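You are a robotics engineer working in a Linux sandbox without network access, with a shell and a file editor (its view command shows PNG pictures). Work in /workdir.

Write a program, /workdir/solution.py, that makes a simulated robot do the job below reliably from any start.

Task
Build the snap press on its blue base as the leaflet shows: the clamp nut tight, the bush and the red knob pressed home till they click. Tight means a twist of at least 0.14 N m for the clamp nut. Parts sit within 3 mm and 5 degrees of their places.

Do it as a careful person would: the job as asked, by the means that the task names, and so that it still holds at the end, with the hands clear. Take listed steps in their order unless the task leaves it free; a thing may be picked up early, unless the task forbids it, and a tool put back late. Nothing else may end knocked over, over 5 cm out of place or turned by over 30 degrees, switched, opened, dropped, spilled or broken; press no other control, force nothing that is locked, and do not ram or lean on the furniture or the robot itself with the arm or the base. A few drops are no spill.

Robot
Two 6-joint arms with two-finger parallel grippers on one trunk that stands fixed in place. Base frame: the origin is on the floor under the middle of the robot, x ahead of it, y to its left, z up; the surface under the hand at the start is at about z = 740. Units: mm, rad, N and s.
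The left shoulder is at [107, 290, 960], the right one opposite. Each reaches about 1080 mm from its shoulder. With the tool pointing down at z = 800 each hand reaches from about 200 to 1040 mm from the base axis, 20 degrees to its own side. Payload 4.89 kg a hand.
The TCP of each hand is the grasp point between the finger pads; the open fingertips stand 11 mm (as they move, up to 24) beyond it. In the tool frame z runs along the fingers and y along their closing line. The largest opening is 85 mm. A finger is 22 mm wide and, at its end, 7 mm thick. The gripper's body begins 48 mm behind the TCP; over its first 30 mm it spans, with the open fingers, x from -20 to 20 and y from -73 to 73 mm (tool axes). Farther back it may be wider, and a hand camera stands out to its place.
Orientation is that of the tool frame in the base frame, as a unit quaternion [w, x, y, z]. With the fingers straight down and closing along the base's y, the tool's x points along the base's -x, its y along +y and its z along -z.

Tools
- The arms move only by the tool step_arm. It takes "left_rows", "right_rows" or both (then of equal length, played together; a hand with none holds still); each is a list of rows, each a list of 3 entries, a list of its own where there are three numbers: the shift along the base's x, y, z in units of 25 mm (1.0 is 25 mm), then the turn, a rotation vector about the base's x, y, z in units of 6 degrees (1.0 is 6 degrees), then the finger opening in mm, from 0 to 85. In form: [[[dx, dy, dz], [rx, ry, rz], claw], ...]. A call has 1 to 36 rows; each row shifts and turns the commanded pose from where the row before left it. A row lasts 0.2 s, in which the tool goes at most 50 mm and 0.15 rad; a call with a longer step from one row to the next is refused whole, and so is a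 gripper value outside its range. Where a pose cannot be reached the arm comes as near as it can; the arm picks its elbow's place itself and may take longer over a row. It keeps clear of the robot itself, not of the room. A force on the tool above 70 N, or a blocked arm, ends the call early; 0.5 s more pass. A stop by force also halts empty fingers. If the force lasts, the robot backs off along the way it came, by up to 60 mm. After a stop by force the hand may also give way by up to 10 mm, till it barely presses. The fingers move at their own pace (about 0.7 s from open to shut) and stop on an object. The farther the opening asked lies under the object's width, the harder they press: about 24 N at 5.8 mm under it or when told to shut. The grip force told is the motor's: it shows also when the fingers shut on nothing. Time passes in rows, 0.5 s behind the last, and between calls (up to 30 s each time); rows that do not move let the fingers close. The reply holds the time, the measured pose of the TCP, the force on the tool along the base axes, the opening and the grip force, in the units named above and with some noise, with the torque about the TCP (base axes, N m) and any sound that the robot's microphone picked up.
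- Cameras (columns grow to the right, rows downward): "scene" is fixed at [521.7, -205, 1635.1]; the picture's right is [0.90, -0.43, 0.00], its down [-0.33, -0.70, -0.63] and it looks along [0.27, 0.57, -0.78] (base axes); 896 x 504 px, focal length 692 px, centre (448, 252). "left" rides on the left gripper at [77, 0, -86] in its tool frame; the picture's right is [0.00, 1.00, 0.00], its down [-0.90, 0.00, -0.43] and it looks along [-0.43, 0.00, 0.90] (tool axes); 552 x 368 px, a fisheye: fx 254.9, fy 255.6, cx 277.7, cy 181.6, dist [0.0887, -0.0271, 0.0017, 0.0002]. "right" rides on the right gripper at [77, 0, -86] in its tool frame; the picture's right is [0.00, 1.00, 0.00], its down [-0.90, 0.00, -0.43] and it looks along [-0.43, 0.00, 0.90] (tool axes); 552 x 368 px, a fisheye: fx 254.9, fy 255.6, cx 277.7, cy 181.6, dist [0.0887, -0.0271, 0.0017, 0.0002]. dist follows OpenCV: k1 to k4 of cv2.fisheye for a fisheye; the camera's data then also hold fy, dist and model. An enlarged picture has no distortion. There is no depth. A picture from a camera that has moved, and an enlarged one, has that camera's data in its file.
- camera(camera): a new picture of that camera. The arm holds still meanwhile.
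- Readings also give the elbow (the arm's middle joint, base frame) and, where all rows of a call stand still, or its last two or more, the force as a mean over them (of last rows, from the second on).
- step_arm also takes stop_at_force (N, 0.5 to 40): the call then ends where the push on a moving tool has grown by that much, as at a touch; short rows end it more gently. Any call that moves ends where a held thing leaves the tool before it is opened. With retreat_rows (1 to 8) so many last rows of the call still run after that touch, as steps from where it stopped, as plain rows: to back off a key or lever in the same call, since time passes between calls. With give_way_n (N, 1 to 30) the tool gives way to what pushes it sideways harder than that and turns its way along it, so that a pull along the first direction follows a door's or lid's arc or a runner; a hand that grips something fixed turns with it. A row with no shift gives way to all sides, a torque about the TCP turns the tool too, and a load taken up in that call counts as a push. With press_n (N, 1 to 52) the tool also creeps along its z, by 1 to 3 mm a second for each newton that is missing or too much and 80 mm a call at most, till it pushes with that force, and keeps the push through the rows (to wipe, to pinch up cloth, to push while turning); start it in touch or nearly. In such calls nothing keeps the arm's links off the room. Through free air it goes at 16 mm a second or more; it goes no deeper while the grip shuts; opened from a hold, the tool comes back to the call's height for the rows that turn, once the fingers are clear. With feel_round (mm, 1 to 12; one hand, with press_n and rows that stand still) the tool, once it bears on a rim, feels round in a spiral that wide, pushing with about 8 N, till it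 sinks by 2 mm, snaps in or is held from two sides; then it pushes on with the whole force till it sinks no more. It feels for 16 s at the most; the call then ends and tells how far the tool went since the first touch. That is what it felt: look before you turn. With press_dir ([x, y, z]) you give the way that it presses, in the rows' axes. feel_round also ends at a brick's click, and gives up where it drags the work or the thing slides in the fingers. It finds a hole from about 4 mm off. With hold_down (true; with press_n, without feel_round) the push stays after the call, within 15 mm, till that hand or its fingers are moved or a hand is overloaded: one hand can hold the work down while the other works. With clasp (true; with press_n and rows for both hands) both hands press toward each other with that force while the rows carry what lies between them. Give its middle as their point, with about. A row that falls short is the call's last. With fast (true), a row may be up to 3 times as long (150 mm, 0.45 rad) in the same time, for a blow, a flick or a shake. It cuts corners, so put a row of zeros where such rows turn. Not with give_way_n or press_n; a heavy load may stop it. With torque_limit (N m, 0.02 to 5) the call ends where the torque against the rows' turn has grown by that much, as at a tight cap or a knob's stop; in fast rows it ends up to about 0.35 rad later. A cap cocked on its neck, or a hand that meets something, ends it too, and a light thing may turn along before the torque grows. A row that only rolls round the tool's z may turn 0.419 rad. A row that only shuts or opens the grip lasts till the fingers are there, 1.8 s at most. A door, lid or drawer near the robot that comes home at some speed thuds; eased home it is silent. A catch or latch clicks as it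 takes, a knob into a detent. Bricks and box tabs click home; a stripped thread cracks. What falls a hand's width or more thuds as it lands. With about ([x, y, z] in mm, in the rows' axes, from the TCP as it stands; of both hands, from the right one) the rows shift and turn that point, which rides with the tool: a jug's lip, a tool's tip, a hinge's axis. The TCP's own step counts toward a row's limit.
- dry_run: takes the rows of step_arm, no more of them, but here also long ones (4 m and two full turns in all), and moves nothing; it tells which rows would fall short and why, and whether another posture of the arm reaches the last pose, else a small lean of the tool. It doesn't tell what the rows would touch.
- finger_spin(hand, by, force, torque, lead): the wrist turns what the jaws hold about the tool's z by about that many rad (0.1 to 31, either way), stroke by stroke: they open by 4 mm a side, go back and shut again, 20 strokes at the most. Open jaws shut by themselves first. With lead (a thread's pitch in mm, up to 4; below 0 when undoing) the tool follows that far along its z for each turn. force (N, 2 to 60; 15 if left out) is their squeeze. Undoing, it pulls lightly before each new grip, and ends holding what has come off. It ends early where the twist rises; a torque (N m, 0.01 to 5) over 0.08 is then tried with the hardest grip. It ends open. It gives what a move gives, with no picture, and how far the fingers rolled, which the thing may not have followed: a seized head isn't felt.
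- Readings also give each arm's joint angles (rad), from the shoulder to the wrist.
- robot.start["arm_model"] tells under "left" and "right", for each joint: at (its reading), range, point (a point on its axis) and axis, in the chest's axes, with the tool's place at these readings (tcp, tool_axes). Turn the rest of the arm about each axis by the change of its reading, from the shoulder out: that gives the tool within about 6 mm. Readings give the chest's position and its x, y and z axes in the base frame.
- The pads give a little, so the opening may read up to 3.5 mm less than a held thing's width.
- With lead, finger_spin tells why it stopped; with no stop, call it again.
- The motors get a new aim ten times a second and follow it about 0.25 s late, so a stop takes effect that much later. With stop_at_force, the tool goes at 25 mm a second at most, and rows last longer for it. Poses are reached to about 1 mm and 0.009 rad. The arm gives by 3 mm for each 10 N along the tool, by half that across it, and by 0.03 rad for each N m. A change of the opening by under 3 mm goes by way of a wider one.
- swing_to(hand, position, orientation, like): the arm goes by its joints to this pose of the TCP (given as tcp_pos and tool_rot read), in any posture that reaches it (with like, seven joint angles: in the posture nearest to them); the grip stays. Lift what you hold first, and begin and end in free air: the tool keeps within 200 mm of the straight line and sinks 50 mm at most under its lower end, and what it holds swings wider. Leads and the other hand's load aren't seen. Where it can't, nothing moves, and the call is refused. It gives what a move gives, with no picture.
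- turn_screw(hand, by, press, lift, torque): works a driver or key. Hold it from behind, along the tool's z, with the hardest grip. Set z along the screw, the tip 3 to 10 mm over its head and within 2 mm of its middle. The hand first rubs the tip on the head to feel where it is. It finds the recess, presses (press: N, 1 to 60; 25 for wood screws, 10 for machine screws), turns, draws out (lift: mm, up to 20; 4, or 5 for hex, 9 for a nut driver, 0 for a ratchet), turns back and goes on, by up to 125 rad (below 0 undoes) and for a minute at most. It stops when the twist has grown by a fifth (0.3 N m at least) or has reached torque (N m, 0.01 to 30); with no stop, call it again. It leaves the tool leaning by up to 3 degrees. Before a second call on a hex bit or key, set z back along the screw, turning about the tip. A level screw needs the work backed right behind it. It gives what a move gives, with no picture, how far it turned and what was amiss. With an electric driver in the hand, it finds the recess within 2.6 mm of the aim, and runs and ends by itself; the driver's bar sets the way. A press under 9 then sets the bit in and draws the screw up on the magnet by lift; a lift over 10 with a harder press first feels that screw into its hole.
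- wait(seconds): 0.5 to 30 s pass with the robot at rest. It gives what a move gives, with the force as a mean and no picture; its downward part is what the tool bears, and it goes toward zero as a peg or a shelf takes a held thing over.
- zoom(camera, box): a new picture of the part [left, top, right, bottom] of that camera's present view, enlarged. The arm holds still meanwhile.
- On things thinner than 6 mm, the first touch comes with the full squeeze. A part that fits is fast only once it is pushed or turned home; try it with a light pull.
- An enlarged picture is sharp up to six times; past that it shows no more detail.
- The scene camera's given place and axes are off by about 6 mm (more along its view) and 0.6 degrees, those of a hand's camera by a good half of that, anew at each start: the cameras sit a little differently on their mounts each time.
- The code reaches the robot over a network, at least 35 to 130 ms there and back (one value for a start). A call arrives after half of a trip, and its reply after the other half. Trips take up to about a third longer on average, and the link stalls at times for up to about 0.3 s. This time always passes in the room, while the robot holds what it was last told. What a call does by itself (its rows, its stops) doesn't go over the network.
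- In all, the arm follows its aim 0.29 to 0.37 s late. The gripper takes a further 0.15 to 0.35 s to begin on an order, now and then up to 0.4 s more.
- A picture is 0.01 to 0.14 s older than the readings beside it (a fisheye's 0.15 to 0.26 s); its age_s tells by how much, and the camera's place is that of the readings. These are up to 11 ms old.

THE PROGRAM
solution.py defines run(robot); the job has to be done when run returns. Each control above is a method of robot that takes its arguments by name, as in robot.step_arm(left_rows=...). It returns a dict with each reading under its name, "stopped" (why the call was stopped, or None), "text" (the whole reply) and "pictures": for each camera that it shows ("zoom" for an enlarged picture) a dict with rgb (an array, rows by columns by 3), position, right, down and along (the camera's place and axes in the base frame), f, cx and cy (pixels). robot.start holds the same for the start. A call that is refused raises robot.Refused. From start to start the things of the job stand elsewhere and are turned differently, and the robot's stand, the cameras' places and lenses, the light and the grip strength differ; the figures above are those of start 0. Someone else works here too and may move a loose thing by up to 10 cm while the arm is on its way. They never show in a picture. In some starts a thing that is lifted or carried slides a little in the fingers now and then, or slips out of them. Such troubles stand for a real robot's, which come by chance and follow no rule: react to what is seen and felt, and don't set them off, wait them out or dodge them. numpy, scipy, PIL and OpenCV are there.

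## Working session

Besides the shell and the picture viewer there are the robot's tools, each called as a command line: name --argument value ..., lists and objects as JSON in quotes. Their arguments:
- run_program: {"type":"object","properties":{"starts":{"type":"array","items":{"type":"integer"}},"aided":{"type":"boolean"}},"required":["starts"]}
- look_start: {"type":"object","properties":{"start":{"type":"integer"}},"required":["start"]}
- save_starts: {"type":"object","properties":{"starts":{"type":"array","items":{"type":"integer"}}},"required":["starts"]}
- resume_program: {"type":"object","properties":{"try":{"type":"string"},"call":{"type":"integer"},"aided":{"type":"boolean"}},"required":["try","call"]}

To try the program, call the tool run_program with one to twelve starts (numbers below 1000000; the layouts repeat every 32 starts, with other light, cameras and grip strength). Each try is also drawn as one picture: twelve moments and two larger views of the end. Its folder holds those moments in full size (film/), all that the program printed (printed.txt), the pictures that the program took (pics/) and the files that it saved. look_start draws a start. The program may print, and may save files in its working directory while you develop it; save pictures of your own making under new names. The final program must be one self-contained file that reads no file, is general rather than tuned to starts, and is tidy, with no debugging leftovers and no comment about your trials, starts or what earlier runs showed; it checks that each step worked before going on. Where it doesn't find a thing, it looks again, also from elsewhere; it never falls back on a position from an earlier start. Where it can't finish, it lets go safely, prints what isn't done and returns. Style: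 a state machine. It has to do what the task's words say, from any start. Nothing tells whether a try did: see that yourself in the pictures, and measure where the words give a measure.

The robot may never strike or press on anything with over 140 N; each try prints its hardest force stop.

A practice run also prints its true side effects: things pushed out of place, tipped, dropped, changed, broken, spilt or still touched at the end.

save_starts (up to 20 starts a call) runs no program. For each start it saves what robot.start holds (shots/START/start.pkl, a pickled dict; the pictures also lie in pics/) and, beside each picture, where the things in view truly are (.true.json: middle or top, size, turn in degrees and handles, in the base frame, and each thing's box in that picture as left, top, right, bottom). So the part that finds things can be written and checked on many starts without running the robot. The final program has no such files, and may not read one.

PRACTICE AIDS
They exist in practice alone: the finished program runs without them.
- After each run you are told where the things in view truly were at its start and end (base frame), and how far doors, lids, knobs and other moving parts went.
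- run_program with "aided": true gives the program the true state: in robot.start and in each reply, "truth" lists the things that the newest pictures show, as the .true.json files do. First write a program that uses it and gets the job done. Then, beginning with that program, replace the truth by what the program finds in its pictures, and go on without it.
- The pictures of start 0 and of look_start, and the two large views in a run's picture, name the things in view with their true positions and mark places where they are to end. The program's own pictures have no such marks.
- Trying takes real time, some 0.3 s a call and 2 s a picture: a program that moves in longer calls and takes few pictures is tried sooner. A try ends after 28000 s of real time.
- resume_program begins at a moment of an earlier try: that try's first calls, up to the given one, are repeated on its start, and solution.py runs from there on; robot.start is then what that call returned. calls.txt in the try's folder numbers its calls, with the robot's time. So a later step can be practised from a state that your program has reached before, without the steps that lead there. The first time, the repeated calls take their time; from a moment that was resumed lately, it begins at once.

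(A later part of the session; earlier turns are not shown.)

```bash
cd /workdir; for s in 81 97; do echo "## $s"; grep -B7 -A9 "SETBACK" runs/041_start$s/trace.txt | grep -v "== \(choose\|review\|recover\)" | cut -c1-190; done | head -110
```

```text
## 81
[129 237s] == accept press head
[129 237s] == approach clamp nut
[129 237s] plan clamp nut 14.00 False pick <768.7 207.8 768.0 t180.0 y-180> goal <677.0 312.1 828.6 t0.0 y0> True place <677.0 312.1 856.0 t180.0 y-180>
[131 245s] confirm clamp nut <768.8 207.4 740.7 t0.0 y0> 0.75 [ 0.14 -0.41  0.03]
[132 245s] plan clamp nut 14.00 False pick <768.8 207.4 768.0 t180.0 y-180> goal <677.0 312.1 828.6 t0.0 y0> True place <677.0 312.1 856.0 t180.0 y-180>
[132 245s] == pick clamp nut
[145 265s] SETBACK the fingers missed the clamp nut
[147 268s] == approach clamp nut
[147 268s] plan clamp nut 14.00 False pick <768.8 207.4 768.0 t180.0 y-180> goal <677.0 312.1 828.6 t0.0 y0> True place <677.0 312.1 856.0 t180.0 y-180>
[149 275s] confirm clamp nut <761.4 211.6 740.7 t0.0 y0> 0.06 [-7.39  4.26  0.  ]
[151 275s] identify steel [692.88 239.31 752.65] 835.17 clamp nut <693.3 238.5 740.7 t0.0 y0> 0.68
[151 275s] plan clamp nut 14.00 False pick <693.3 238.5 768.0 t180.0 y-120> goal <677.0 312.1 828.6 t0.0 y0> True place <677.0 312.1 856.0 t180.0 y-180>
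[153 284s] confirm clamp nut <693.2 238.9 740.7 t0.0 y-0> 0.76 [-0.15  0.36  0.04]
--
[244 610s] == pick return spring
[258 632s] == fit return spring
[260 634s] in hand return spring <683.8 399.9 858.1 t8.0 y31> 0.65 level/closing/up [ 0.    0.04 -0.88] swing -8.71 [0.62 0.62 0.54 0.65 0.65 0.51 0.61 0.58]
[264 640s]     step_arm [675.0, 397.3, 871.1] F [0.0, 0.3, 0.5] gap 20.70 ['stopped in row 4 (left hand): TOUCH']
[264 640s] lowered 0.69 [ 0.06  0.31 -0.01]
[266 642s] == check return spring
[270 649s] measure return spring <674.8 396.4 835.2 t1.6 y90> 0.84 off [-2.41 -1.04 -0.9 ]
[270 649s] SETBACK the return spring is not on its seat
[272 652s] == approach return spring
[272 652s] plan return spring 14.00 False pick <674.8 397.4 868.9 t178.4 y120> goal <677.2 397.5 836.1 t1.7 y15> True place <677.2 398.4 869.8 t178.3 y-165>
[274 661s] confirm return spring <675.0 396.1 835.2 t1.6 y90> 0.85 [ 0.2  -0.33 -0.  ]
[275 661s] plan return spring 14.00 False pick <675.0 397.0 868.9 t178.4 y120> goal <677.2 397.5 836.1 t1.7 y15> True place <677.2 398.4 869.8 t178.3 y-165>
[275 661s] == pick return spring
[287 683s] == fit return spring
--
[304 707s] == approach press ram
[304 707s] plan press ram 14.00 False pick <591.1 505.6 844.5 t170.0 y120> goal <677.0 395.7 788.7 t1.7 y-15> True place <680.1 397.9 888.5 t170.2 y165>
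[306 714s] confirm press ram <590.2 507.6 744.6 t0.5 y0> 0.80 [ 0.75 -0.64 -0.01]
[307 714s] plan press ram 14.00 False pick <591.2 505.6 844.5 t170.5 y120> goal <677.0 395.7 788.7 t1.7 y-15> True place <680.1 397.9 888.5 t170.2 y165>
[307 714s] == pick press ram
[321 736s]     step_arm [590.8, 505.6, 886.8] F [-0.5, -0.5, 0.1] gap 0.10 ['stopped in row 9 (left hand): the held thing left the tool']
[321 736s] SETBACK the press ram left the fingers
[328 748s] measure return spring <676.9 398.0 835.7 t0.8 y90> 0.84 off [-0.29  0.51 -0.44]
[328 748s] == search press ram
[331 752s] ram <590.9 509.0 744.6 t0.3 y-0> 0.83
[331 752s] == approach press ram
[331 752s] plan press ram 14.00 False pick <588.6 506.3 844.5 t169.8 y-135> goal <677.0 395.7 788.7 t1.7 y30> True place <674.5 397.1 888.5 t170.8 y-150>
## 97
[45 76s] 100.00 [  0. 597.   0.] [844.     0.   740.69] [ 0. 70.  0.] <676.8 307.2 740.7 t0.0 y90>
[45 76s] == approach lower die
[45 76s] plan lower die 14.00 False pick <481.8 404.0 766.7 t180.0 y165> goal <676.6 347.2 756.7 t0.0 y0> True place <676.6 347.2 782.7 t180.0 y-180>
[47 82s] confirm lower die <482.7 404.0 740.7 t0.0 y-0> 0.87 [ 0.87 -0.03 -0.03]
[48 82s] plan lower die 14.00 False pick <482.7 404.0 766.7 t180.0 y165> goal <676.6 347.2 756.7 t0.0 y0> True place <676.6 347.2 782.7 t180.0 y-180>
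[48 82s] == pick lower die
[57 98s] SETBACK the fingers missed the lower die
[59 100s] == approach lower die
[59 100s] plan lower die 14.00 False pick <482.7 404.0 766.7 t180.0 y165> goal <676.6 347.2 756.7 t0.0 y0> True place <676.6 347.2 782.7 t180.0 y-180>
[61 106s] confirm lower die <480.9 395.8 740.7 t0.0 y-0> 0.07 [-1.72 -8.19 -0.  ]
[63 106s] identify steel [429.16 340.91 752.69] 306.59 lower die <429.0 342.4 740.7 t0.0 y0> 0.86
[63 106s] plan lower die 14.00 False pick <429.0 342.4 766.7 t180.0 y165> goal <676.6 347.2 756.7 t0.0 y0> True place <676.6 347.2 782.7 t180.0 y-180>
[65 112s] confirm lower die <428.6 342.5 740.6 t0.0 y0> 0.88 [-0.42  0.13 -0.02]
[66 112s] plan lower die 14.00 False pick <428.6 342.5 766.7 t180.0 y165> goal <676.6 347.2 756.7 t0.0 y0> True place <676.6 347.2 782.7 t180.0 y-180>
[66 112s] == pick lower die
[78 132s] == fit lower die
[79 134s]     step_arm [542.5, 342.3, 837.2] F [-0.3, -0.2, 0.0] gap 0.30 ['stopped in row 8 (left hand): the held thing left the tool']
[79 134s] SETBACK the lower die left the fingers
[82 138s] == search lower die
[85 141s] identify steel [467.8  346.15 752.69] 298.01 lower die <468.4 346.7 740.7 t0.0 y-0> 0.93
[85 141s] == approach lower die
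[85 141s] plan lower die 14.00 False pick <468.4 346.7 766.7 t180.0 y180> goal <676.6 347.2 756.7 t0.0 y0> True place <676.6 347.2 782.7 t180.0 y-180>
[87 147s] confirm lower die <468.6 346.6 740.7 t0.0 y-0> 0.89 [ 0.18 -0.11 -0.02]
```

```bash
cd /workdir; for d in runs/041_*; do echo "$d snaps $(grep -c 'heard: snap' $d/trace.txt) pops $(grep -c 'heard:.*pop' $d/trace.txt) $(grep finger_spin $d/trace.txt | tail -1 | cut -c60-260)"; done; grep -h "out of reach\|leant" runs/04[01]_*/trace.txt runs/038_*/trace.txt | head
```

```text
runs/041_start100 snaps 2 pops 0 .1, 0.0] gap 49.20 ['fingers rolled: 0.0', 'strokes: 2', 'stopped: the twist at the wrist rose to the torque asked for']
runs/041_start101 snaps 2 pops 0 .5, -0.4] gap 49.20 ['fingers rolled: 0.017', 'strokes: 2', 'stopped: the twist at the wrist rose to the torque asked for']
runs/041_start102 snaps 2 pops 0 .6, 0.0] gap 50.50 ['fingers rolled: 0.0', 'strokes: 2', 'stopped: the twist at the wrist rose to the torque asked for']
runs/041_start81 snaps 2 pops 0 0.1, 0.1] gap 49.30 ['fingers rolled: 0.0', 'strokes: 2', 'stopped: the twist at the wrist rose to the torque asked for']
runs/041_start82 snaps 2 pops 0 4, 0.1] gap 50.80 ['fingers rolled: 0.0', 'strokes: 2', 'stopped: the twist at the wrist rose to the torque asked for']
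runs/041_start83 snaps 2 pops 0 5, 0.3] gap 49.70 ['fingers rolled: 0.017', 'strokes: 2', 'stopped: the twist at the wrist rose to the torque asked for']
runs/041_start84 snaps 2 pops 0 .0, 0.1] gap 49.00 ['fingers rolled: 0.0', 'strokes: 2', 'stopped: the twist at the wrist rose to the torque asked for']
runs/041_start85 snaps 2 pops 0 0.5, 0.5] gap 50.40 ['fingers rolled: 0.122', 'strokes: 2', 'stopped: the twist at the wrist rose to the torque asked for']
runs/041_start96 snaps 2 pops 0 0.5, 0.0] gap 49.10 ['fingers rolled: 0.0', 'strokes: 2', 'stopped: the twist at the wrist rose to the torque asked for']
runs/041_start97 snaps 2 pops 0 .4, 0.5] gap 50.70 ['fingers rolled: 0.0', 'strokes: 2', 'stopped: the twist at the wrist rose to the torque asked for']
runs/041_start98 snaps 2 pops 0 .1, 1.0] gap 51.20 ['fingers rolled: 0.227', 'strokes: 2', 'stopped: the twist at the wrist rose to the torque asked for']
runs/041_start99 snaps 3 pops 1 1.1, -0.4] gap 51.20 ['fingers rolled: 0.367', 'strokes: 2', 'stopped: the twist at the wrist rose to the torque asked for']
```

```bash
cd /workdir; grep -B8 -A14 "heard:.*pop" runs/041_start99/trace.txt | cut -c1-210; grep -l "heard:.*pop" runs/0[34]*/trace.txt
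```

```text
[270 682s]     step_arm [682.0, 399.2, 931.4] F [0.7, 2.8, -1.6] gap 24.10 ['stopped in row 6 (left hand): TOUCH']
[270 682s] lowered 42.60 [-0.38 -0.41  0.01]
[272 683s] in hand press ram <677.4 394.6 839.7 t2.0 y0> 0.68 level/closing/up [-0.    0.04 -0.08] swing 0.00 [0.68 0.68 0.63 0.56 0.56 0.57 0.48 0.49 0.64 0.64 0.56]
[275 688s]     step_arm [683.3, 399.0, 930.8] F [-0.5, 1.1, -1.1] gap 24.10 ['stopped in row 6 (left hand): TOUCH']
[275 688s] lowered 41.93 [ 0.68 -0.58  0.03]
[277 689s] in hand press ram <677.7 395.1 839.6 t2.0 y0> 0.69 level/closing/up [0.   0.   0.19] swing 0.00 [0.69 0.69 0.66 0.54 0.54 0.6  0.48 0.48 0.65 0.65 0.65]
[280 694s]     step_arm [682.3, 399.4, 930.0] F [-0.1, 1.0, -1.3] gap 24.10 ['stopped in row 5 (left hand): TOUCH']
[280 694s] lowered 41.31 [-0.13 -0.13  0.  ]
[281 702s]     step_arm [681.0, 400.2, 887.2] F [-0.1, 0.6, 1.4] gap 24.10 ['the left tool went since the first touch: [-1.4, 0.7, 0.0]', 'heard: pop', 'stopped in row 2 (left hand): it sank and bears again, or
[281 702s] felt -1.46 [-1.52  0.66 -1.46]
[283 704s] == check press ram
[287 712s] measure press ram <676.3 396.3 788.0 t2.0 y90> 0.56 off [-1.31  0.56 -0.61]
[287 712s] == press_home press ram
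[291 723s]     step_arm [676.6, 399.9, 913.4] F [0.4, -0.5, 1.3] gap 0.00 ['heard: snap', 'stopped in row 11 (left hand): TOUCH']
[292 724s] == check press ram
[296 732s] measure press ram <677.0 395.7 788.4 t2.0 y90> 0.59 off [-0.55 -0.06 -0.24]
[296 732s] == accept press ram
[296 732s] == choose press ram
[296 732s] == approach palm knob
[296 732s] plan palm knob 14.00 False pick <506.3 490.4 767.0 t180.0 y-165> goal <676.5 398.6 875.9 t2.0 y15> True place <672.9 398.6 902.4 t178.0 y-165>
[298 742s] confirm palm knob <509.7 491.7 740.5 t0.0 y-0> 0.88 [-0.05  0.4   0.  ]
[299 742s] plan palm knob 14.00 False pick <506.3 490.8 767.0 t180.0 y-165> goal <676.5 398.6 875.9 t2.0 y15> True place <672.9 398.6 902.4 t178.0 y-165>
[299 742s] == pick palm knob
runs/030_start35/trace.txt
runs/033_start41/trace.txt
runs/033_start48/trace.txt
runs/034_start43/trace.txt
runs/041_start99/trace.txt
```

```bash
cd /workdir; for d in runs/041_* runs/038_start7*; do echo "$(basename $d) $(grep 'measure press head' $d/trace.txt | sed -E 's/.*<(.*)>.*/\1/' | awk '{printf "%s z%s ", $4, $3}') | bush $(grep 'measure guide bush' $d/trace.txt | tail -1 | sed -E 's/.*<(.*)>.*/\1/') | knob $(grep 'measure palm knob' $d/trace.txt | tail -1| sed -E 's/.*<(.*)>.*/\1/') $(grep TRUTH $d/trace.txt | grep -oE "'(head|knob|ram)', \[[^]]*\], [0-9]+" | tr -d "'" | sed 's/\.0//g' | tr '\n' ' ')"; done | cut -c1-250
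```

```text
041_start100 t1.0 z800.8 t1.3 z800.5  | bush 627.0 346.6 806.9 t2.0 y90 | knob 626.5 348.7 876.9 t1.4 y90 head, [627, 305, 814], 1 ram, [627, 348, 839], 1 knob, [627, 349, 891], 1 
041_start101 t0.7 z801.1 t1.4 z801.7  | bush 827.0 346.6 807.8 t2.1 y90 | knob 826.1 348.5 877.0 t1.3 y90 head, [827, 305, 814], 1 ram, [826, 348, 839], 1 knob, [826, 349, 891], 1 
041_start102 t1.1 z801.5 t1.4 z801.1  | bush 676.8 396.7 807.8 t2.2 y90 | knob 677.3 398.7 877.2 t1.3 y90 head, [677, 355, 814], 1 ram, [677, 398, 839], 1 knob, [677, 399, 891], 1 
041_start81 t1.0 z801.0 t1.7 z801.4  | bush 677.1 396.4 807.1 t2.1 y90 | knob 677.2 398.1 876.9 t1.6 y90 head, [677, 355, 814], 1 ram, [677, 397, 839], 1 knob, [677, 398, 891], 1 
041_start82 t1.3 z801.4 t1.5 z801.4  | bush 626.6 346.9 807.5 t1.8 y90 | knob 627.1 348.1 877.0 t1.4 y90 head, [627, 305, 814], 1 ram, [627, 347, 839], 1 knob, [627, 349, 891], 1 
041_start83 t1.0 z801.4 t1.9 z801.4  | bush 677.0 346.4 807.5 t2.5 y90 | knob 677.4 348.0 876.7 t1.9 y90 head, [677, 305, 814], 1 ram, [677, 347, 839], 1 knob, [678, 348, 891], 1 
041_start84 t1.2 z800.9 t1.4 z800.4  | bush 726.7 346.7 807.7 t2.2 y90 | knob 726.5 348.6 876.6 t1.4 y90 head, [727, 305, 814], 1 ram, [727, 348, 839], 1 knob, [726, 349, 891], 1 
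041_start85 t0.8 z801.6 t1.6 z801.9  | bush 626.6 346.5 808.2 t2.5 y90 | knob 627.5 347.9 876.9 t1.6 y90 head, [627, 305, 814], 1 ram, [627, 347, 839], 1 knob, [628, 348, 891], 1 
041_start96 t1.1 z801.5 t1.4 z801.2  | bush 827.1 346.8 807.2 t1.7 y90 | knob 827.0 348.5 877.2 t0.9 y90 head, [827, 305, 814], 1 ram, [827, 348, 839], 1 knob, [827, 349, 891], 1 
041_start97 t1.0 z801.6 t1.9 z801.7  | bush 677.2 346.5 807.9 t2.7 y90 | knob 676.7 348.3 877.1 t1.8 y90 head, [677, 305, 814], 1 ram, [677, 348, 839], 1 knob, [677, 349, 891], 1 
041_start98 t1.0 z801.5 t1.7 z801.6  | bush 776.7 396.8 807.8 t2.5 y90 | knob 776.7 398.8 877.1 t1.6 y90 head, [777, 355, 814], 1 ram, [777, 398, 839], 1 knob, [776, 399, 891], 1 
041_start99 t1.0 z800.8 t2.0 z801.9  | bush 677.5 396.5 807.1 t2.3 y90 | knob 676.3 398.5 877.0 t1.9 y90 head, [677, 355, 814], 1 ram, [677, 398, 839], 1 knob, [676, 399, 891], 1 
038_start70 t1.0 z801.4 t1.5 z801.1  | bush 676.8 396.4 808.3 t2.6 y90 | knob 676.9 397.7 877.2 t1.5 y90 head, [677, 355, 814], 1 ram, [677, 397, 839], 1 knob, [677, 398, 891], 1 
038_start71 t1.1 z801.6 t1.7 z801.6  | bush 777.0 396.4 807.7 t2.4 y90 | knob 776.9 397.9 877.5 t1.4 y90 head, [777, 355, 814], 1 ram, [777, 397, 839], 1 knob, [777, 398, 891], 1 
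038_start72 t0.9 z801.0 t1.8 z801.2  | bush 626.6 446.4 807.7 t1.9 y90 | knob 626.4 448.2 877.6 t1.7 y90 head, [627, 405, 814], 1 ram, [627, 448, 839], 1 knob, [627, 449, 891], 1 
038_start73 t1.3 z800.5 t1.5 z800.3  | bush 726.4 346.8 807.0 t2.2 y90 | knob 726.1 348.6 876.4 t1.3 y90 head, [727, 305, 814], 1 ram, [726, 348, 839], 1 knob, [726, 349, 891], 1 
038_start74 t1.3 z801.8 t1.5 z801.3  | bush 726.9 396.7 807.8 t2.2 y90 | knob 726.0 398.4 877.0 t1.7 y90 head, [727, 355, 814], 1 ram, [727, 398, 839], 1 knob, [726, 399, 891], 1 
038_start75 t1.2 z801.5 t1.5 z801.1  | bush 727.0 396.8 808.0 t2.4 y90 | knob 726.9 398.2 877.1 t1.6 y90 head, [727, 355, 814], 1 ram, [727, 398, 839], 1 knob, [727, 399, 891], 1 
038_start76 t1.0 z801.1 t1.4 z800.8  | bush 627.2 346.9 807.0 t1.8 y90 | knob 627.4 348.6 876.7 t1.6 y90 head, [627, 305, 814], 1 ram, [627, 348, 839], 1 knob, [627, 349, 891], 1 
038_start77 t0.6 z801.1 t1.7 z801.6  | bush 777.1 396.5 807.5 t2.2 y90 | knob 776.6 397.7 876.7 t1.7 y90 head, [777, 355, 814], 1 ram, [777, 397, 839], 1 knob, [776, 398, 891], 1 
038_start78 t1.2 z800.9 t1.2 z800.9  | bush 676.9 346.6 807.8 t1.9 y90 | knob 677.1 348.6 876.9 t1.4 y90 head, [677, 305, 814], 1 ram, [677, 348, 839], 1 knob, [677, 349, 891], 1 
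038_start79 t1.4 z801.4 t1.8 z801.1  | bush 676.8 396.5 807.2 t2.2 y90 | knob 677.0 398.5 876.8 t1.7 y90 head, [677, 355, 814], 1 ram, [677, 398, 839], 1 knob, [677, 399, 891], 1 
```

View /workdir/runs/041_start99/film.png

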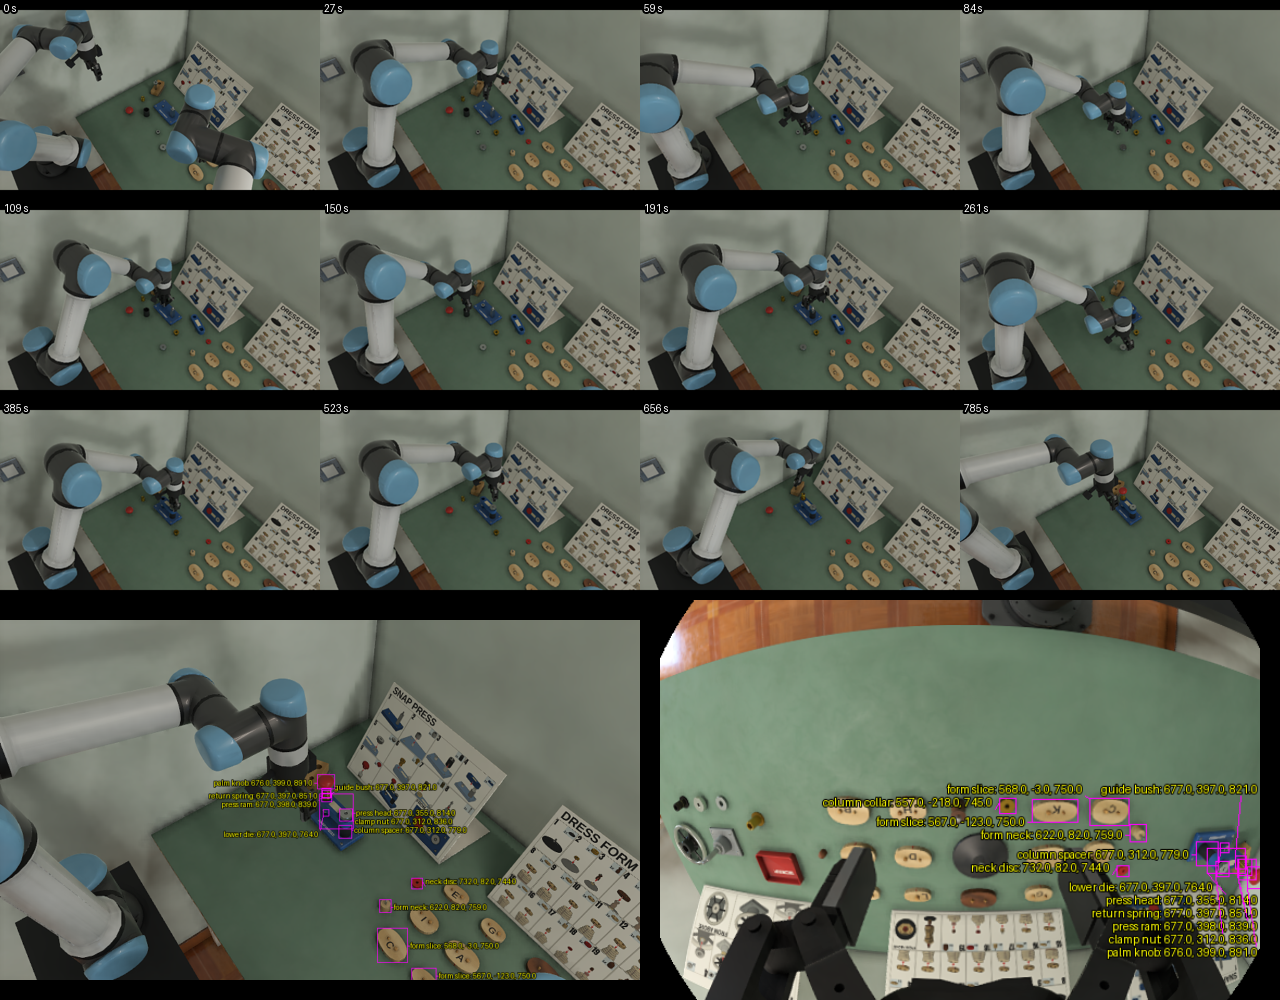

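run_program --starts '[103,104,105,106,107,108,109,110,111,112,113,114]' --aided true

```text
start 103: the program ran to its end; ended at 760 s after 294 calls; force stops 0; side effects: none; picture: runs/042_start103/film.png
truly, at the start (base frame, mm): lower die middle [624.0, 288.0, 748.0], turned -52.0 degrees; column spacer middle [643.0, 351.0, 763.0], turned 104.0 degrees; press head middle [742.0, 235.0, 753.0], turned 152.0 degrees; return spring middle [696.0, 393.0, 755.0], turned -49.0 degrees; press ram middle [838.0, 531.0, 795.0], turned -76.0 degrees; clamp nut middle [671.0, 462.0, 748.0], turned 157.0 degrees; guide bush middle [720.0, 570.0, 754.0], turned 170.0 degrees; palm knob middle [859.0, 161.0, 755.0], turned -87.0 degrees; form slice middle [668.0, -3.0, 750.0], turned -97.0 degrees; form neck middle [722.0, 82.0, 759.0], turned -90.0 degrees; form slice middle [667.0, -123.0, 750.0], turned -91.0 degrees; form slice middle [772.0, -3.0, 750.0], turned -90.0 degrees; neck disc middle [832.0, 82.0, 744.0], turned -90.0 degrees; form slice middle [778.0, -123.0, 750.0], turned -84.0 degrees; column collar middle [657.0, -218.0, 745.0], turned -90.0 degrees; form slice middle [886.0, -3.0, 750.0], turned -83.0 degrees
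truly, at the end (base frame, mm): lower die middle [777.0, 397.0, 764.0], turned -67.0 degrees; column spacer middle [778.0, 312.0, 779.0], turned 119.0 degrees; press head middle [777.0, 355.0, 814.0], turned -90.0 degrees; return spring middle [777.0, 398.0, 851.0], turned -19.0 degrees; press ram middle [777.0, 398.0, 839.0], turned -30.0 degrees; clamp nut middle [777.0, 312.0, 836.0], turned 161.0 degrees; guide bush middle [777.0, 397.0, 821.0], turned 136.0 degrees; palm knob middle [777.0, 399.0, 891.0], turned -102.0 degrees; form neck middle [722.0, 82.0, 759.0], turned -90.0 degrees; form slice middle [668.0, -3.0, 750.0], turned -97.0 degrees; neck disc middle [832.0, 82.0, 744.0], turned -90.0 degrees
the press is built
real 1249 cpu 116

start 104: the program ran to its end; ended at 743 s after 309 calls; force stops 0; side effects: none; picture: runs/042_start104/film.png
truly, at the start (base frame, mm): lower die middle [417.0, 505.0, 748.0], turned 112.0 degrees; column spacer middle [557.0, 450.0, 763.0], turned -69.0 degrees; press head middle [729.0, 382.0, 753.0], turned -72.0 degrees; return spring middle [524.0, 382.0, 755.0], turned -75.0 degrees; press ram middle [567.0, 590.0, 795.0], turned -79.0 degrees; clamp nut middle [687.0, 552.0, 748.0], turned 61.0 degrees; guide bush middle [719.0, 614.0, 754.0], turned -43.0 degrees; palm knob middle [625.0, 243.0, 755.0], turned -32.0 degrees; form neck middle [572.0, 132.0, 759.0], turned -90.0 degrees; form slice middle [518.0, 47.0, 750.0], turned -97.0 degrees; form slice middle [622.0, 47.0, 750.0], turned -90.0 degrees; neck disc middle [682.0, 132.0, 744.0], turned -90.0 degrees; form slice middle [517.0, -73.0, 750.0], turned -91.0 degrees; form slice middle [628.0, -73.0, 750.0],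 turned -84.0 degrees; form slice middle [736.0, 47.0, 750.0], turned -83.0 degrees; form slice middle [735.0, -73.0, 750.0], turned -92.0 degrees
truly, at the end (base frame, mm): lower die middle [627.0, 447.0, 764.0], turned 127.0 degrees; column spacer middle [626.0, 362.0, 779.0], turned -69.0 degrees; press head middle [627.0, 405.0, 814.0], turned -90.0 degrees; return spring middle [627.0, 448.0, 851.0], turned -30.0 degrees; press ram middle [628.0, 448.0, 839.0], turned -107.0 degrees; clamp nut middle [627.0, 362.0, 836.0], turned 122.0 degrees; guide bush middle [627.0, 447.0, 821.0], turned -46.0 degrees; palm knob middle [628.0, 449.0, 891.0], turned 29.0 degrees; form neck middle [572.0, 132.0, 759.0], turned -90.0 degrees; form slice middle [518.0, 47.0, 750.0], turned -97.0 degrees; column collar middle [507.0, -168.0, 745.0], turned -90.0 degrees; neck disc middle [682.0, 132.0, 744.0], turned -90.0 degrees; form slice middle [622.0, 47.0, 750.0], turned -90.0 degrees; form slice middle [627.0, -353.0, 750.0], turned -93.0 degrees; form foot middle [627.0, -213.0, 762.0], turned -90.0 degrees
the press is built
real 1261 cpu 120

start 105: the program ran to its end; ended at 861 s after 369 calls; force stops 0; side effects: none; picture: runs/042_start105/film.png
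truly, at the start (base frame, mm): lower die middle [521.0, 191.0, 748.0], turned 2.0 degrees; column spacer middle [618.0, 162.0, 763.0], turned 111.0 degrees; press head middle [804.0, 207.0, 753.0], turned 46.0 degrees; return spring middle [692.0, 427.0, 755.0], turned 133.0 degrees; press ram middle [772.0, 466.0, 795.0], turned -81.0 degrees; clamp nut middle [626.0, 322.0, 748.0], turned -10.0 degrees; guide bush middle [730.0, 326.0, 770.0], turned 8.0 degrees; palm knob middle [734.0, 99.0, 755.0], turned 49.0 degrees; form slice middle [618.0, -53.0, 750.0], turned -97.0 degrees; form neck middle [672.0, 32.0, 759.0], turned -90.0 degrees; form slice middle [617.0, -173.0, 750.0], turned -91.0 degrees; form slice middle [722.0, -53.0, 750.0], turned -90.0 degrees
truly, at the end (base frame, mm): lower die middle [727.0, 347.0, 764.0], turned 2.0 degrees; column spacer middle [728.0, 262.0, 779.0], turned 167.0 degrees; press head middle [727.0, 305.0, 814.0], turned -90.0 degrees; return spring middle [726.0, 348.0, 851.0], turned -122.0 degrees; press ram middle [727.0, 347.0, 839.0], turned -81.0 degrees; clamp nut middle [727.0, 262.0, 836.0], turned -10.0 degrees; guide bush middle [727.0, 347.0, 821.0], turned 75.0 degrees; palm knob middle [727.0, 348.0, 891.0], turned 79.0 degrees; form neck middle [672.0, 32.0, 759.0], turned -90.0 degrees; column collar middle [607.0, -268.0, 745.0], turned -90.0 degrees; ram block middle [796.0, 470.0, 757.0], turned 9.0 degrees
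the press is built
real 1383 cpu 124

start 106: the program ran to its end; ended at 731 s after 323 calls; force stops 0; side effects: none; picture: runs/042_start106/film.png
truly, at the start (base frame, mm): lower die middle [680.0, 527.0, 748.0], turned 164.0 degrees; column spacer middle [612.0, 533.0, 763.0], turned -177.0 degrees; press head middle [538.0, 249.0, 753.0], turned -1.0 degrees; return spring middle [604.0, 195.0, 755.0], turned 179.0 degrees; press ram middle [747.0, 531.0, 795.0], turned -100.0 degrees; clamp nut middle [816.0, 299.0, 748.0], turned 136.0 degrees; guide bush middle [638.0, 416.0, 754.0], turned 152.0 degrees; palm knob middle [538.0, 351.0, 755.0], turned -119.0 degrees; form slice middle [618.0, -3.0, 750.0], turned -97.0 degrees; form neck middle [672.0, 82.0, 759.0], turned -90.0 degrees; form slice middle [617.0, -123.0, 750.0], turned -91.0 degrees; form slice middle [722.0, -3.0, 750.0], turned -90.0 degrees; form slice middle [728.0, -123.0, 750.0], turned -84.0 degrees; neck disc middle [782.0, 82.0, 744.0], turned -90.0 degrees; column collar middle [607.0, -218.0, 745.0], turned -90.0 degrees; form slice middle [836.0, -3.0, 750.0], turned -83.0 degrees
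truly, at the end (base frame, mm): lower die middle [727.0, 397.0, 764.0], turned 134.0 degrees; column spacer middle [727.0, 312.0, 779.0], turned -117.0 degrees; press head middle [727.0, 355.0, 814.0], turned -90.0 degrees; return spring middle [727.0, 398.0, 851.0], turned -90.0 degrees; press ram middle [727.0, 398.0, 839.0], turned -9.0 degrees; clamp nut middle [727.0, 312.0, 836.0], turned 121.0 degrees; guide bush middle [727.0, 397.0, 821.0], turned -179.0 degrees; palm knob middle [727.0, 399.0, 891.0], turned -44.0 degrees; form neck middle [672.0, 82.0, 759.0], turned -90.0 degrees; form slice middle [618.0, -3.0, 750.0], turned -97.0 degrees; column collar middle [607.0, -218.0, 745.0], turned -90.0 degrees; neck disc middle [782.0, 82.0, 744.0], turned -90.0 degrees; ram block middle [772.0, 527.0, 757.0], turned -10.0 degrees
the press is built
real 1227 cpu 117

start 107: the program ran to its end; ended at 765 s after 321 calls; force stops 0; side effects: none; picture: runs/042_start107/film.png
truly, at the start (base frame, mm): lower die middle [546.0, 501.0, 748.0], turned -133.0 degrees; column spacer middle [630.0, 263.0, 763.0], turned -163.0 degrees; press head middle [818.0, 235.0, 753.0], turned 23.0 degrees; return spring middle [602.0, 188.0, 755.0], turned -6.0 degrees; press ram middle [679.0, 553.0, 795.0], turned -115.0 degrees; clamp nut middle [750.0, 141.0, 748.0], turned 37.0 degrees; guide bush middle [843.0, 484.0, 754.0], turned -12.0 degrees; palm knob middle [601.0, 442.0, 755.0], turned -12.0 degrees; form neck middle [672.0, 82.0, 759.0], turned -90.0 degrees; form slice middle [618.0, -3.0, 750.0], turned -97.0 degrees; form slice middle [722.0, -3.0, 750.0], turned -90.0 degrees; form slice middle [617.0, -123.0, 750.0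], turned -91.0 degrees; neck disc middle [782.0, 82.0, 744.0], turned -90.0 degrees; ram block middle [702.0, 543.0, 757.0], turned -25.0 degrees; form slice middle [728.0, -123.0, 750.0], turned -84.0 degrees; form slice middle [836.0, -3.0, 750.0], turned -83.0 degrees
truly, at the end (base frame, mm): lower die middle [727.0, 397.0, 764.0], turned -153.0 degrees; column spacer middle [727.0, 312.0, 779.0], turned -88.0 degrees; press head middle [727.0, 355.0, 814.0], turned -90.0 degrees; return spring middle [727.0, 397.0, 851.0], turned 85.0 degrees; press ram middle [727.0, 397.0, 839.0], turned -41.0 degrees; clamp nut middle [727.0, 312.0, 836.0], turned 82.0 degrees; guide bush middle [727.0, 397.0, 821.0], turned -42.0 degrees; palm knob middle [727.0, 398.0, 891.0], turned -72.0 degrees; form neck middle [672.0, 82.0, 759.0], turned -90.0 degrees; form slice middle [618.0, -3.0, 750.0], turned -97.0 degrees; ram block middle [702.0, 543.0, 757.0], turned -25.0 degrees; column collar middle [607.0, -218.0, 745.0], turned -90.0 degrees; neck disc middle [782.0, 82.0, 744.0], turned -90.0 degrees
setback: the lower die left the fingers
the press is built
real 1239 cpu 119

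start 108: the program ran to its end; ended at 1061 s after 495 calls; force stops 0; side effects: none; picture: runs/042_start108/film.png
truly, at the start (base frame, mm): lower die middle [766.0, 515.0, 748.0], turned -1.0 degrees; column spacer middle [756.0, 112.0, 763.0], turned -113.0 degrees; press head middle [736.0, 289.0, 753.0], turned -75.0 degrees; return spring middle [466.0, 150.0, 755.0], turned 99.0 degrees; press ram middle [632.0, 485.0, 795.0], turned -119.0 degrees; clamp nut middle [445.0, 341.0, 748.0], turned -103.0 degrees; guide bush middle [628.0, 287.0, 770.0], turned -24.0 degrees; palm knob middle [637.0, 157.0, 755.0], turned -12.0 degrees; form neck middle [572.0, 32.0, 759.0], turned -90.0 degrees; form slice middle [519.0, -53.0, 750.0], turned -97.0 degrees; form slice middle [622.0, -53.0, 750.0], turned -90.0 degrees; neck disc middle [682.0, 32.0, 744.0], turned -90.0 degrees; form slice middle [518.0, -173.0, 750.0], turned -91.0 degrees; form slice middle [736.0, -53.0, 750.0], turned -83.0 degrees; form slice middle [629.0, -173.0, 750.0], turned -84.0 degrees; form slice middle [735.0, -173.0, 750.0], turned -92.0 degrees
truly, at the end (base frame, mm): lower die middle [627.0, 347.0, 764.0], turned -91.0 degrees; column spacer middle [627.0, 262.0, 779.0], turned -1.0 degrees; press head middle [627.0, 305.0, 814.0], turned -90.0 degrees; return spring middle [627.0, 348.0, 851.0], turned 97.0 degrees; press ram middle [627.0, 348.0, 839.0], turned -149.0 degrees; clamp nut middle [627.0, 262.0, 836.0], turned -104.0 degrees; guide bush middle [627.0, 347.0, 821.0], turned -114.0 degrees; palm knob middle [628.0, 349.0, 891.0], turned 33.0 degrees; column collar middle [507.0, -268.0, 745.0], turned -90.0 degrees; form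 neck middle [572.0, 32.0, 759.0], turned -90.0 degrees; form slice middle [518.0, -173.0, 750.0], turned -91.0 degrees; ram block middle [654.0, 473.0, 757.0], turned -29.0 degrees; form foot middle [627.0, -313.0, 762.0], turned -90.0 degrees
setback: the column spacer left the fingers
setback: the column spacer left the fingers
the press is built
real 1858 cpu 274

start 109: the program ran to its end; ended at 839 s after 384 calls; force stops 0; side effects: none; picture: runs/042_start109/film.png
truly, at the start (base frame, mm): lower die middle [687.0, 263.0, 748.0], turned -118.0 degrees; column spacer middle [694.0, 406.0, 763.0], turned -71.0 degrees; press head middle [872.0, 360.0, 753.0], turned -90.0 degrees; return spring middle [570.0, 375.0, 755.0], turned 141.0 degrees; press ram middle [758.0, 501.0, 795.0], turned -88.0 degrees; clamp nut middle [885.0, 248.0, 748.0], turned 18.0 degrees; guide bush middle [811.0, 322.0, 770.0], turned 27.0 degrees; palm knob middle [798.0, 169.0, 755.0], turned -108.0 degrees; form slice middle [668.0, -3.0, 750.0], turned -97.0 degrees; form slice middle [667.0, -123.0, 750.0], turned -91.0 degrees; form neck middle [722.0, 82.0, 759.0], turned -90.0 degrees; form slice middle [772.0, -3.0, 750.0], turned -90.0 degrees; column collar middle [657.0, -218.0, 745.0], turned -90.0 degrees; form slice middle [778.0, -123.0, 750.0], turned -84.0 degrees; neck disc middle [832.0, 82.0, 744.0], turned -90.0 degrees
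truly, at the end (base frame, mm): lower die middle [777.0, 397.0, 764.0], turned -103.0 degrees; column spacer middle [777.0, 311.0, 779.0], turned -56.0 degrees; press head middle [777.0, 355.0, 814.0], turned -90.0 degrees; return spring middle [776.0, 398.0, 851.0], turned -132.0 degrees; press ram middle [777.0, 397.0, 839.0], turned -42.0 degrees; clamp nut middle [777.0, 312.0, 836.0], turned 18.0 degrees; guide bush middle [777.0, 397.0, 821.0], turned 27.0 degrees; palm knob middle [777.0, 398.0, 891.0], turned -153.0 degrees; form neck middle [722.0, 82.0, 759.0], turned -90.0 degrees; ram block middle [783.0, 502.0, 757.0], turned 2.0 degrees; form slice middle [668.0, -3.0, 750.0], turned -97.0 degrees; neck disc middle [832.0, 82.0, 744.0], turned -90.0 degrees
setback: the return spring is not on its seat
the press is built
real 1419 cpu 182

start 110: the program ran to its end; ended at 820 s after 340 calls; force stops 0; side effects: none; picture: runs/042_start110/film.png
truly, at the start (base frame, mm): lower die middle [594.0, 319.0, 748.0], turned 118.0 degrees; column spacer middle [549.0, 231.0, 763.0], turned 56.0 degrees; press head middle [769.0, 239.0, 753.0], turned -86.0 degrees; return spring middle [731.0, 85.0, 755.0], turned -75.0 degrees; press ram middle [672.0, 520.0, 795.0], turned -122.0 degrees; clamp nut middle [651.0, 135.0, 748.0], turned 100.0 degrees; guide bush middle [668.0, 211.0, 752.0], turned -34.0 degrees; palm knob middle [454.0, 236.0, 755.0], turned 129.0 degrees; form neck middle [622.0, 32.0, 759.0], turned -90.0 degrees; form slice middle [568.0, -53.0, 750.0], turned -97.0 degrees; form slice middle [672.0, -53.0, 750.0], turned -90.0 degrees; neck disc middle [732.0, 32.0, 744.0], turned -90.0 degrees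; form slice middle [567.0, -173.0, 750.0], turned -91.0 degrees; form slice middle [678.0, -173.0, 750.0], turned -84.0 degrees; form slice middle [786.0, -53.0, 750.0], turned -83.0 degrees; column collar middle [557.0, -268.0, 745.0], turned -90.0 degrees
truly, at the end (base frame, mm): lower die middle [677.0, 347.0, 764.0], turned 118.0 degrees; column spacer middle [678.0, 262.0, 779.0], turned 104.0 degrees; press head middle [677.0, 305.0, 814.0], turned -90.0 degrees; return spring middle [678.0, 348.0, 851.0], turned 14.0 degrees; press ram middle [677.0, 348.0, 839.0], turned -170.0 degrees; clamp nut middle [677.0, 262.0, 836.0], turned 101.0 degrees; guide bush middle [677.0, 347.0, 821.0], turned 75.0 degrees; palm knob middle [677.0, 349.0, 891.0], turned 174.0 degrees; column collar middle [557.0, -268.0, 745.0], turned -90.0 degrees; form neck middle [622.0, 32.0, 759.0], turned -90.0 degrees; ram block middle [693.0, 507.0, 757.0], turned -32.0 degrees; form slice middle [567.0, -173.0, 750.0], turned -91.0 degrees
the press is built
real 1373 cpu 135

start 111: the program ran to its end; ended at 711 s after 290 calls; force stops 0; side effects: none; picture: runs/042_start111/film.png
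truly, at the start (base frame, mm): lower die middle [629.0, 520.0, 748.0], turned 118.0 degrees; column spacer middle [644.0, 218.0, 763.0], turned -11.0 degrees; press head middle [811.0, 347.0, 753.0], turned -87.0 degrees; return spring middle [482.0, 228.0, 755.0], turned 111.0 degrees; press ram middle [717.0, 492.0, 795.0], turned -81.0 degrees; clamp nut middle [527.0, 153.0, 748.0], turned -5.0 degrees; guide bush middle [743.0, 315.0, 754.0], turned -45.0 degrees; palm knob middle [743.0, 214.0, 755.0], turned 113.0 degrees; form slice middle [568.0, -3.0, 750.0], turned -97.0 degrees; form neck middle [622.0, 82.0, 759.0], turned -90.0 degrees; form slice middle [672.0, -3.0, 750.0], turned -90.0 degrees; form slice middle [567.0, -123.0, 750.0], turned -91.0 degrees; neck disc middle [732.0, 82.0, 744.0], turned -90.0 degrees; form slice middle [678.0, -123.0, 750.0], turned -84.0 degrees; column collar middle [557.0, -218.0, 745.0], turned -90.0 degrees; form slice middle [786.0, -3.0, 750.0], turned -83.0 degrees
truly, at the end (base frame, mm): lower die middle [677.0, 397.0, 764.0], turned 27.0 degrees; column spacer middle [678.0, 312.0, 779.0], turned 64.0 degrees; press head middle [677.0, 355.0, 814.0], turned -90.0 degrees; return spring middle [678.0, 398.0, 851.0], turned -159.0 degrees; press ram middle [677.0, 397.0, 839.0], turned -51.0 degrees; clamp nut middle [677.0, 312.0, 836.0], turned 11.0 degrees; guide bush middle [677.0, 397.0, 821.0], turned -31.0 degrees; palm knob middle [678.0, 398.0, 891.0], turned 83.0 degrees; form neck middle [622.0, 82.0, 759.0], turned -90.0 degrees; column collar middle [557.0, -218.0, 745.0], turned -90.0 degrees; form slice middle [568.0, -3.0, 750.0], turned -97.0 degrees; neck disc middle [732.0, 82.0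, 744.0], turned -90.0 degrees; form slice middle [567.0, -123.0, 750.0], turned -91.0 degrees; ram block middle [742.0, 495.0, 757.0], turned 9.0 degrees
the press is built
real 1215 cpu 129

start 112: the program ran to its end; ended at 1033 s after 506 calls; force stops 0; side effects: none; picture: runs/042_start112/film.png
truly, at the start (base frame, mm): lower die middle [761.0, 201.0, 748.0], turned -126.0 degrees; column spacer middle [796.0, 285.0, 763.0], turned 50.0 degrees; press head middle [646.0, 423.0, 753.0], turned -142.0 degrees; return spring middle [811.0, 538.0, 755.0], turned 165.0 degrees; press ram middle [885.0, 578.0, 795.0], turned -76.0 degrees; clamp nut middle [938.0, 247.0, 748.0], turned 14.0 degrees; guide bush middle [827.0, 464.0, 770.0], turned 134.0 degrees; palm knob middle [621.0, 270.0, 755.0], turned -135.0 degrees; form slice middle [718.0, 47.0, 750.0], turned -97.0 degrees; form slice middle [717.0, -73.0, 750.0], turned -91.0 degrees
truly, at the end (base frame, mm): lower die middle [827.0, 447.0, 764.0], turned 135.0 degrees; column spacer middle [827.0, 362.0, 779.0], turned -44.0 degrees; press head middle [827.0, 405.0, 814.0], turned -90.0 degrees; return spring middle [827.0, 447.0, 851.0], turned 121.0 degrees; press ram middle [827.0, 447.0, 839.0], turned -40.0 degrees; clamp nut middle [827.0, 362.0, 836.0], turned 15.0 degrees; guide bush middle [827.0, 447.0, 821.0], turned 150.0 degrees; palm knob middle [827.0, 448.0, 891.0], turned -178.0 degrees; form neck middle [772.0, 132.0, 759.0], turned -90.0 degrees; form slice middle [718.0, 47.0, 750.0], turned -97.0 degrees; neck disc middle [882.0, 132.0, 744.0], turned -90.0 degrees; form slice middle [822.0, 47.0, 750.0], turned -90.0 degrees
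setback: the guide bush left the fingers
setback: the lower die left the fingers
setback: the column spacer left the fingers
the press is built
real 1767 cpu 216

start 113: the program ran to its end; ended at 786 s after 344 calls; force stops 0; side effects: none; picture: runs/042_start113/film.png
truly, at the start (base frame, mm): lower die middle [685.0, 226.0, 748.0], turned 14.0 degrees; column spacer middle [806.0, 293.0, 763.0], turned 27.0 degrees; press head middle [768.0, 438.0, 753.0], turned -113.0 degrees; return spring middle [700.0, 539.0, 755.0], turned -103.0 degrees; press ram middle [590.0, 508.0, 795.0], turned -106.0 degrees; clamp nut middle [769.0, 207.0, 748.0], turned -154.0 degrees; guide bush middle [655.0, 593.0, 754.0], turned 53.0 degrees; palm knob middle [465.0, 339.0, 755.0], turned 134.0 degrees; form neck middle [622.0, 82.0, 759.0], turned -90.0 degrees; form slice middle [568.0, -3.0, 750.0], turned -97.0 degrees; form slice middle [672.0, -3.0, 750.0], turned -90.0 degrees; neck disc middle [732.0, 82.0, 744.0], turned -90.0 degrees; form slice middle [567.0, -123.0, 750.0], turned -91.0 degrees; ram block middle [614.0, 501.0, 757.0], turned -16.0 degrees; form slice middle [678.0, -123.0, 750.0], turned -84.0 degrees; form slice middle [786.0, -3.0, 750.0], turned -83.0 degrees
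truly, at the end (base frame, mm): lower die middle [677.0, 397.0, 764.0], turned 0.0 degrees; column spacer middle [677.0, 313.0, 779.0], turned 103.0 degrees; press head middle [677.0, 355.0, 814.0], turned -90.0 degrees; return spring middle [676.0, 398.0, 851.0], turned -58.0 degrees; press ram middle [677.0, 397.0, 839.0], turned -106.0 degrees; clamp nut middle [677.0, 312.0, 836.0], turned -154.0 degrees; guide bush middle [677.0, 397.0, 821.0], turned -7.0 degrees; palm knob middle [677.0, 399.0, 891.0], turned -166.0 degrees; form neck middle [622.0, 82.0, 759.0], turned -90.0 degrees; ram block middle [614.0, 501.0, 757.0], turned -16.0 degrees; column collar middle [557.0, -218.0, 745.0], turned -90.0 degrees; form slice middle [568.0, -3.0, 750.0], turned -97.0 degrees; neck disc middle [732.0, 82.0, 744.0], turned -90.0 degrees; form slice middle [567.0, -123.0, 750.0], turned -91.0 degrees
setback: the return spring is not on its seat
the press is built
real 1342 cpu 122

start 114: the program ran to its end; ended at 788 s after 340 calls; force stops 0; side effects: none; picture: runs/042_start114/film.png
truly, at the start (base frame, mm): lower die middle [663.0, 424.0, 748.0], turned 61.0 degrees; column spacer middle [523.0, 91.0, 763.0], turned -127.0 degrees; press head middle [531.0, 507.0, 753.0], turned -103.0 degrees; return spring middle [514.0, 363.0, 755.0], turned -143.0 degrees; press ram middle [633.0, 511.0, 795.0], turned -102.0 degrees; clamp nut middle [470.0, 221.0, 748.0], turned 29.0 degrees; guide bush middle [684.0, 340.0, 753.0], turned -63.0 degrees; palm knob middle [431.0, 378.0, 755.0], turned -11.0 degrees; form neck middle [572.0, 32.0, 759.0], turned -90.0 degrees; form slice middle [518.0, -53.0, 750.0], turned -97.0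 degrees; form slice middle [622.0, -53.0, 750.0], turned -90.0 degrees; neck disc middle [682.0, 32.0, 744.0], turned -90.0 degrees; form slice middle [736.0, -53.0, 750.0], turned -83.0 degrees; form slice middle [517.0, -173.0, 750.0], turned -91.0 degrees; form slice middle [628.0, -173.0, 750.0], turned -84.0 degrees; form slice middle [735.0, -173.0, 750.0], turned -92.0 degrees
truly, at the end (base frame, mm): lower die middle [627.0, 347.0, 764.0], turned 31.0 degrees; column spacer middle [626.0, 262.0, 779.0], turned -37.0 degrees; press head middle [627.0, 305.0, 814.0], turned -90.0 degrees; return spring middle [627.0, 347.0, 851.0], turned -113.0 degrees; press ram middle [627.0, 348.0, 839.0], turned -116.0 degrees; clamp nut middle [627.0, 262.0, 836.0], turned 29.0 degrees; guide bush middle [627.0, 347.0, 821.0], turned -14.0 degrees; palm knob middle [626.0, 349.0, 891.0], turned 34.0 degrees; column collar middle [507.0, -268.0, 745.0], turned -90.0 degrees; form slice middle [517.0, -173.0, 750.0], turned -91.0 degrees; form neck middle [572.0, 32.0, 759.0], turned -90.0 degrees; form foot middle [627.0, -313.0, 762.0], turned -90.0 degrees; ram block middle [657.0, 505.0, 757.0], turned -12.0 degrees
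the press is built
real 1298 cpu 124
```

```bash
cd /workdir && cat final.sh && ./final.sh && wc solution.py && awk 'length>120' solution.py | head; grep -n -i -E "trace|truth|open\(|pickle|imwrite|\.save|start [0-9]|trial|debug" solution.py | head -20
```

```text
#!/bin/sh
cd /workdir; cat src/[0-9]*.py | grep -v '^ *trace(' > ${1:-solution.py}
python3 -c "import ast;ast.parse(open('${1:-solution.py}').read())"
 1875 11266 93542 solution.py
```

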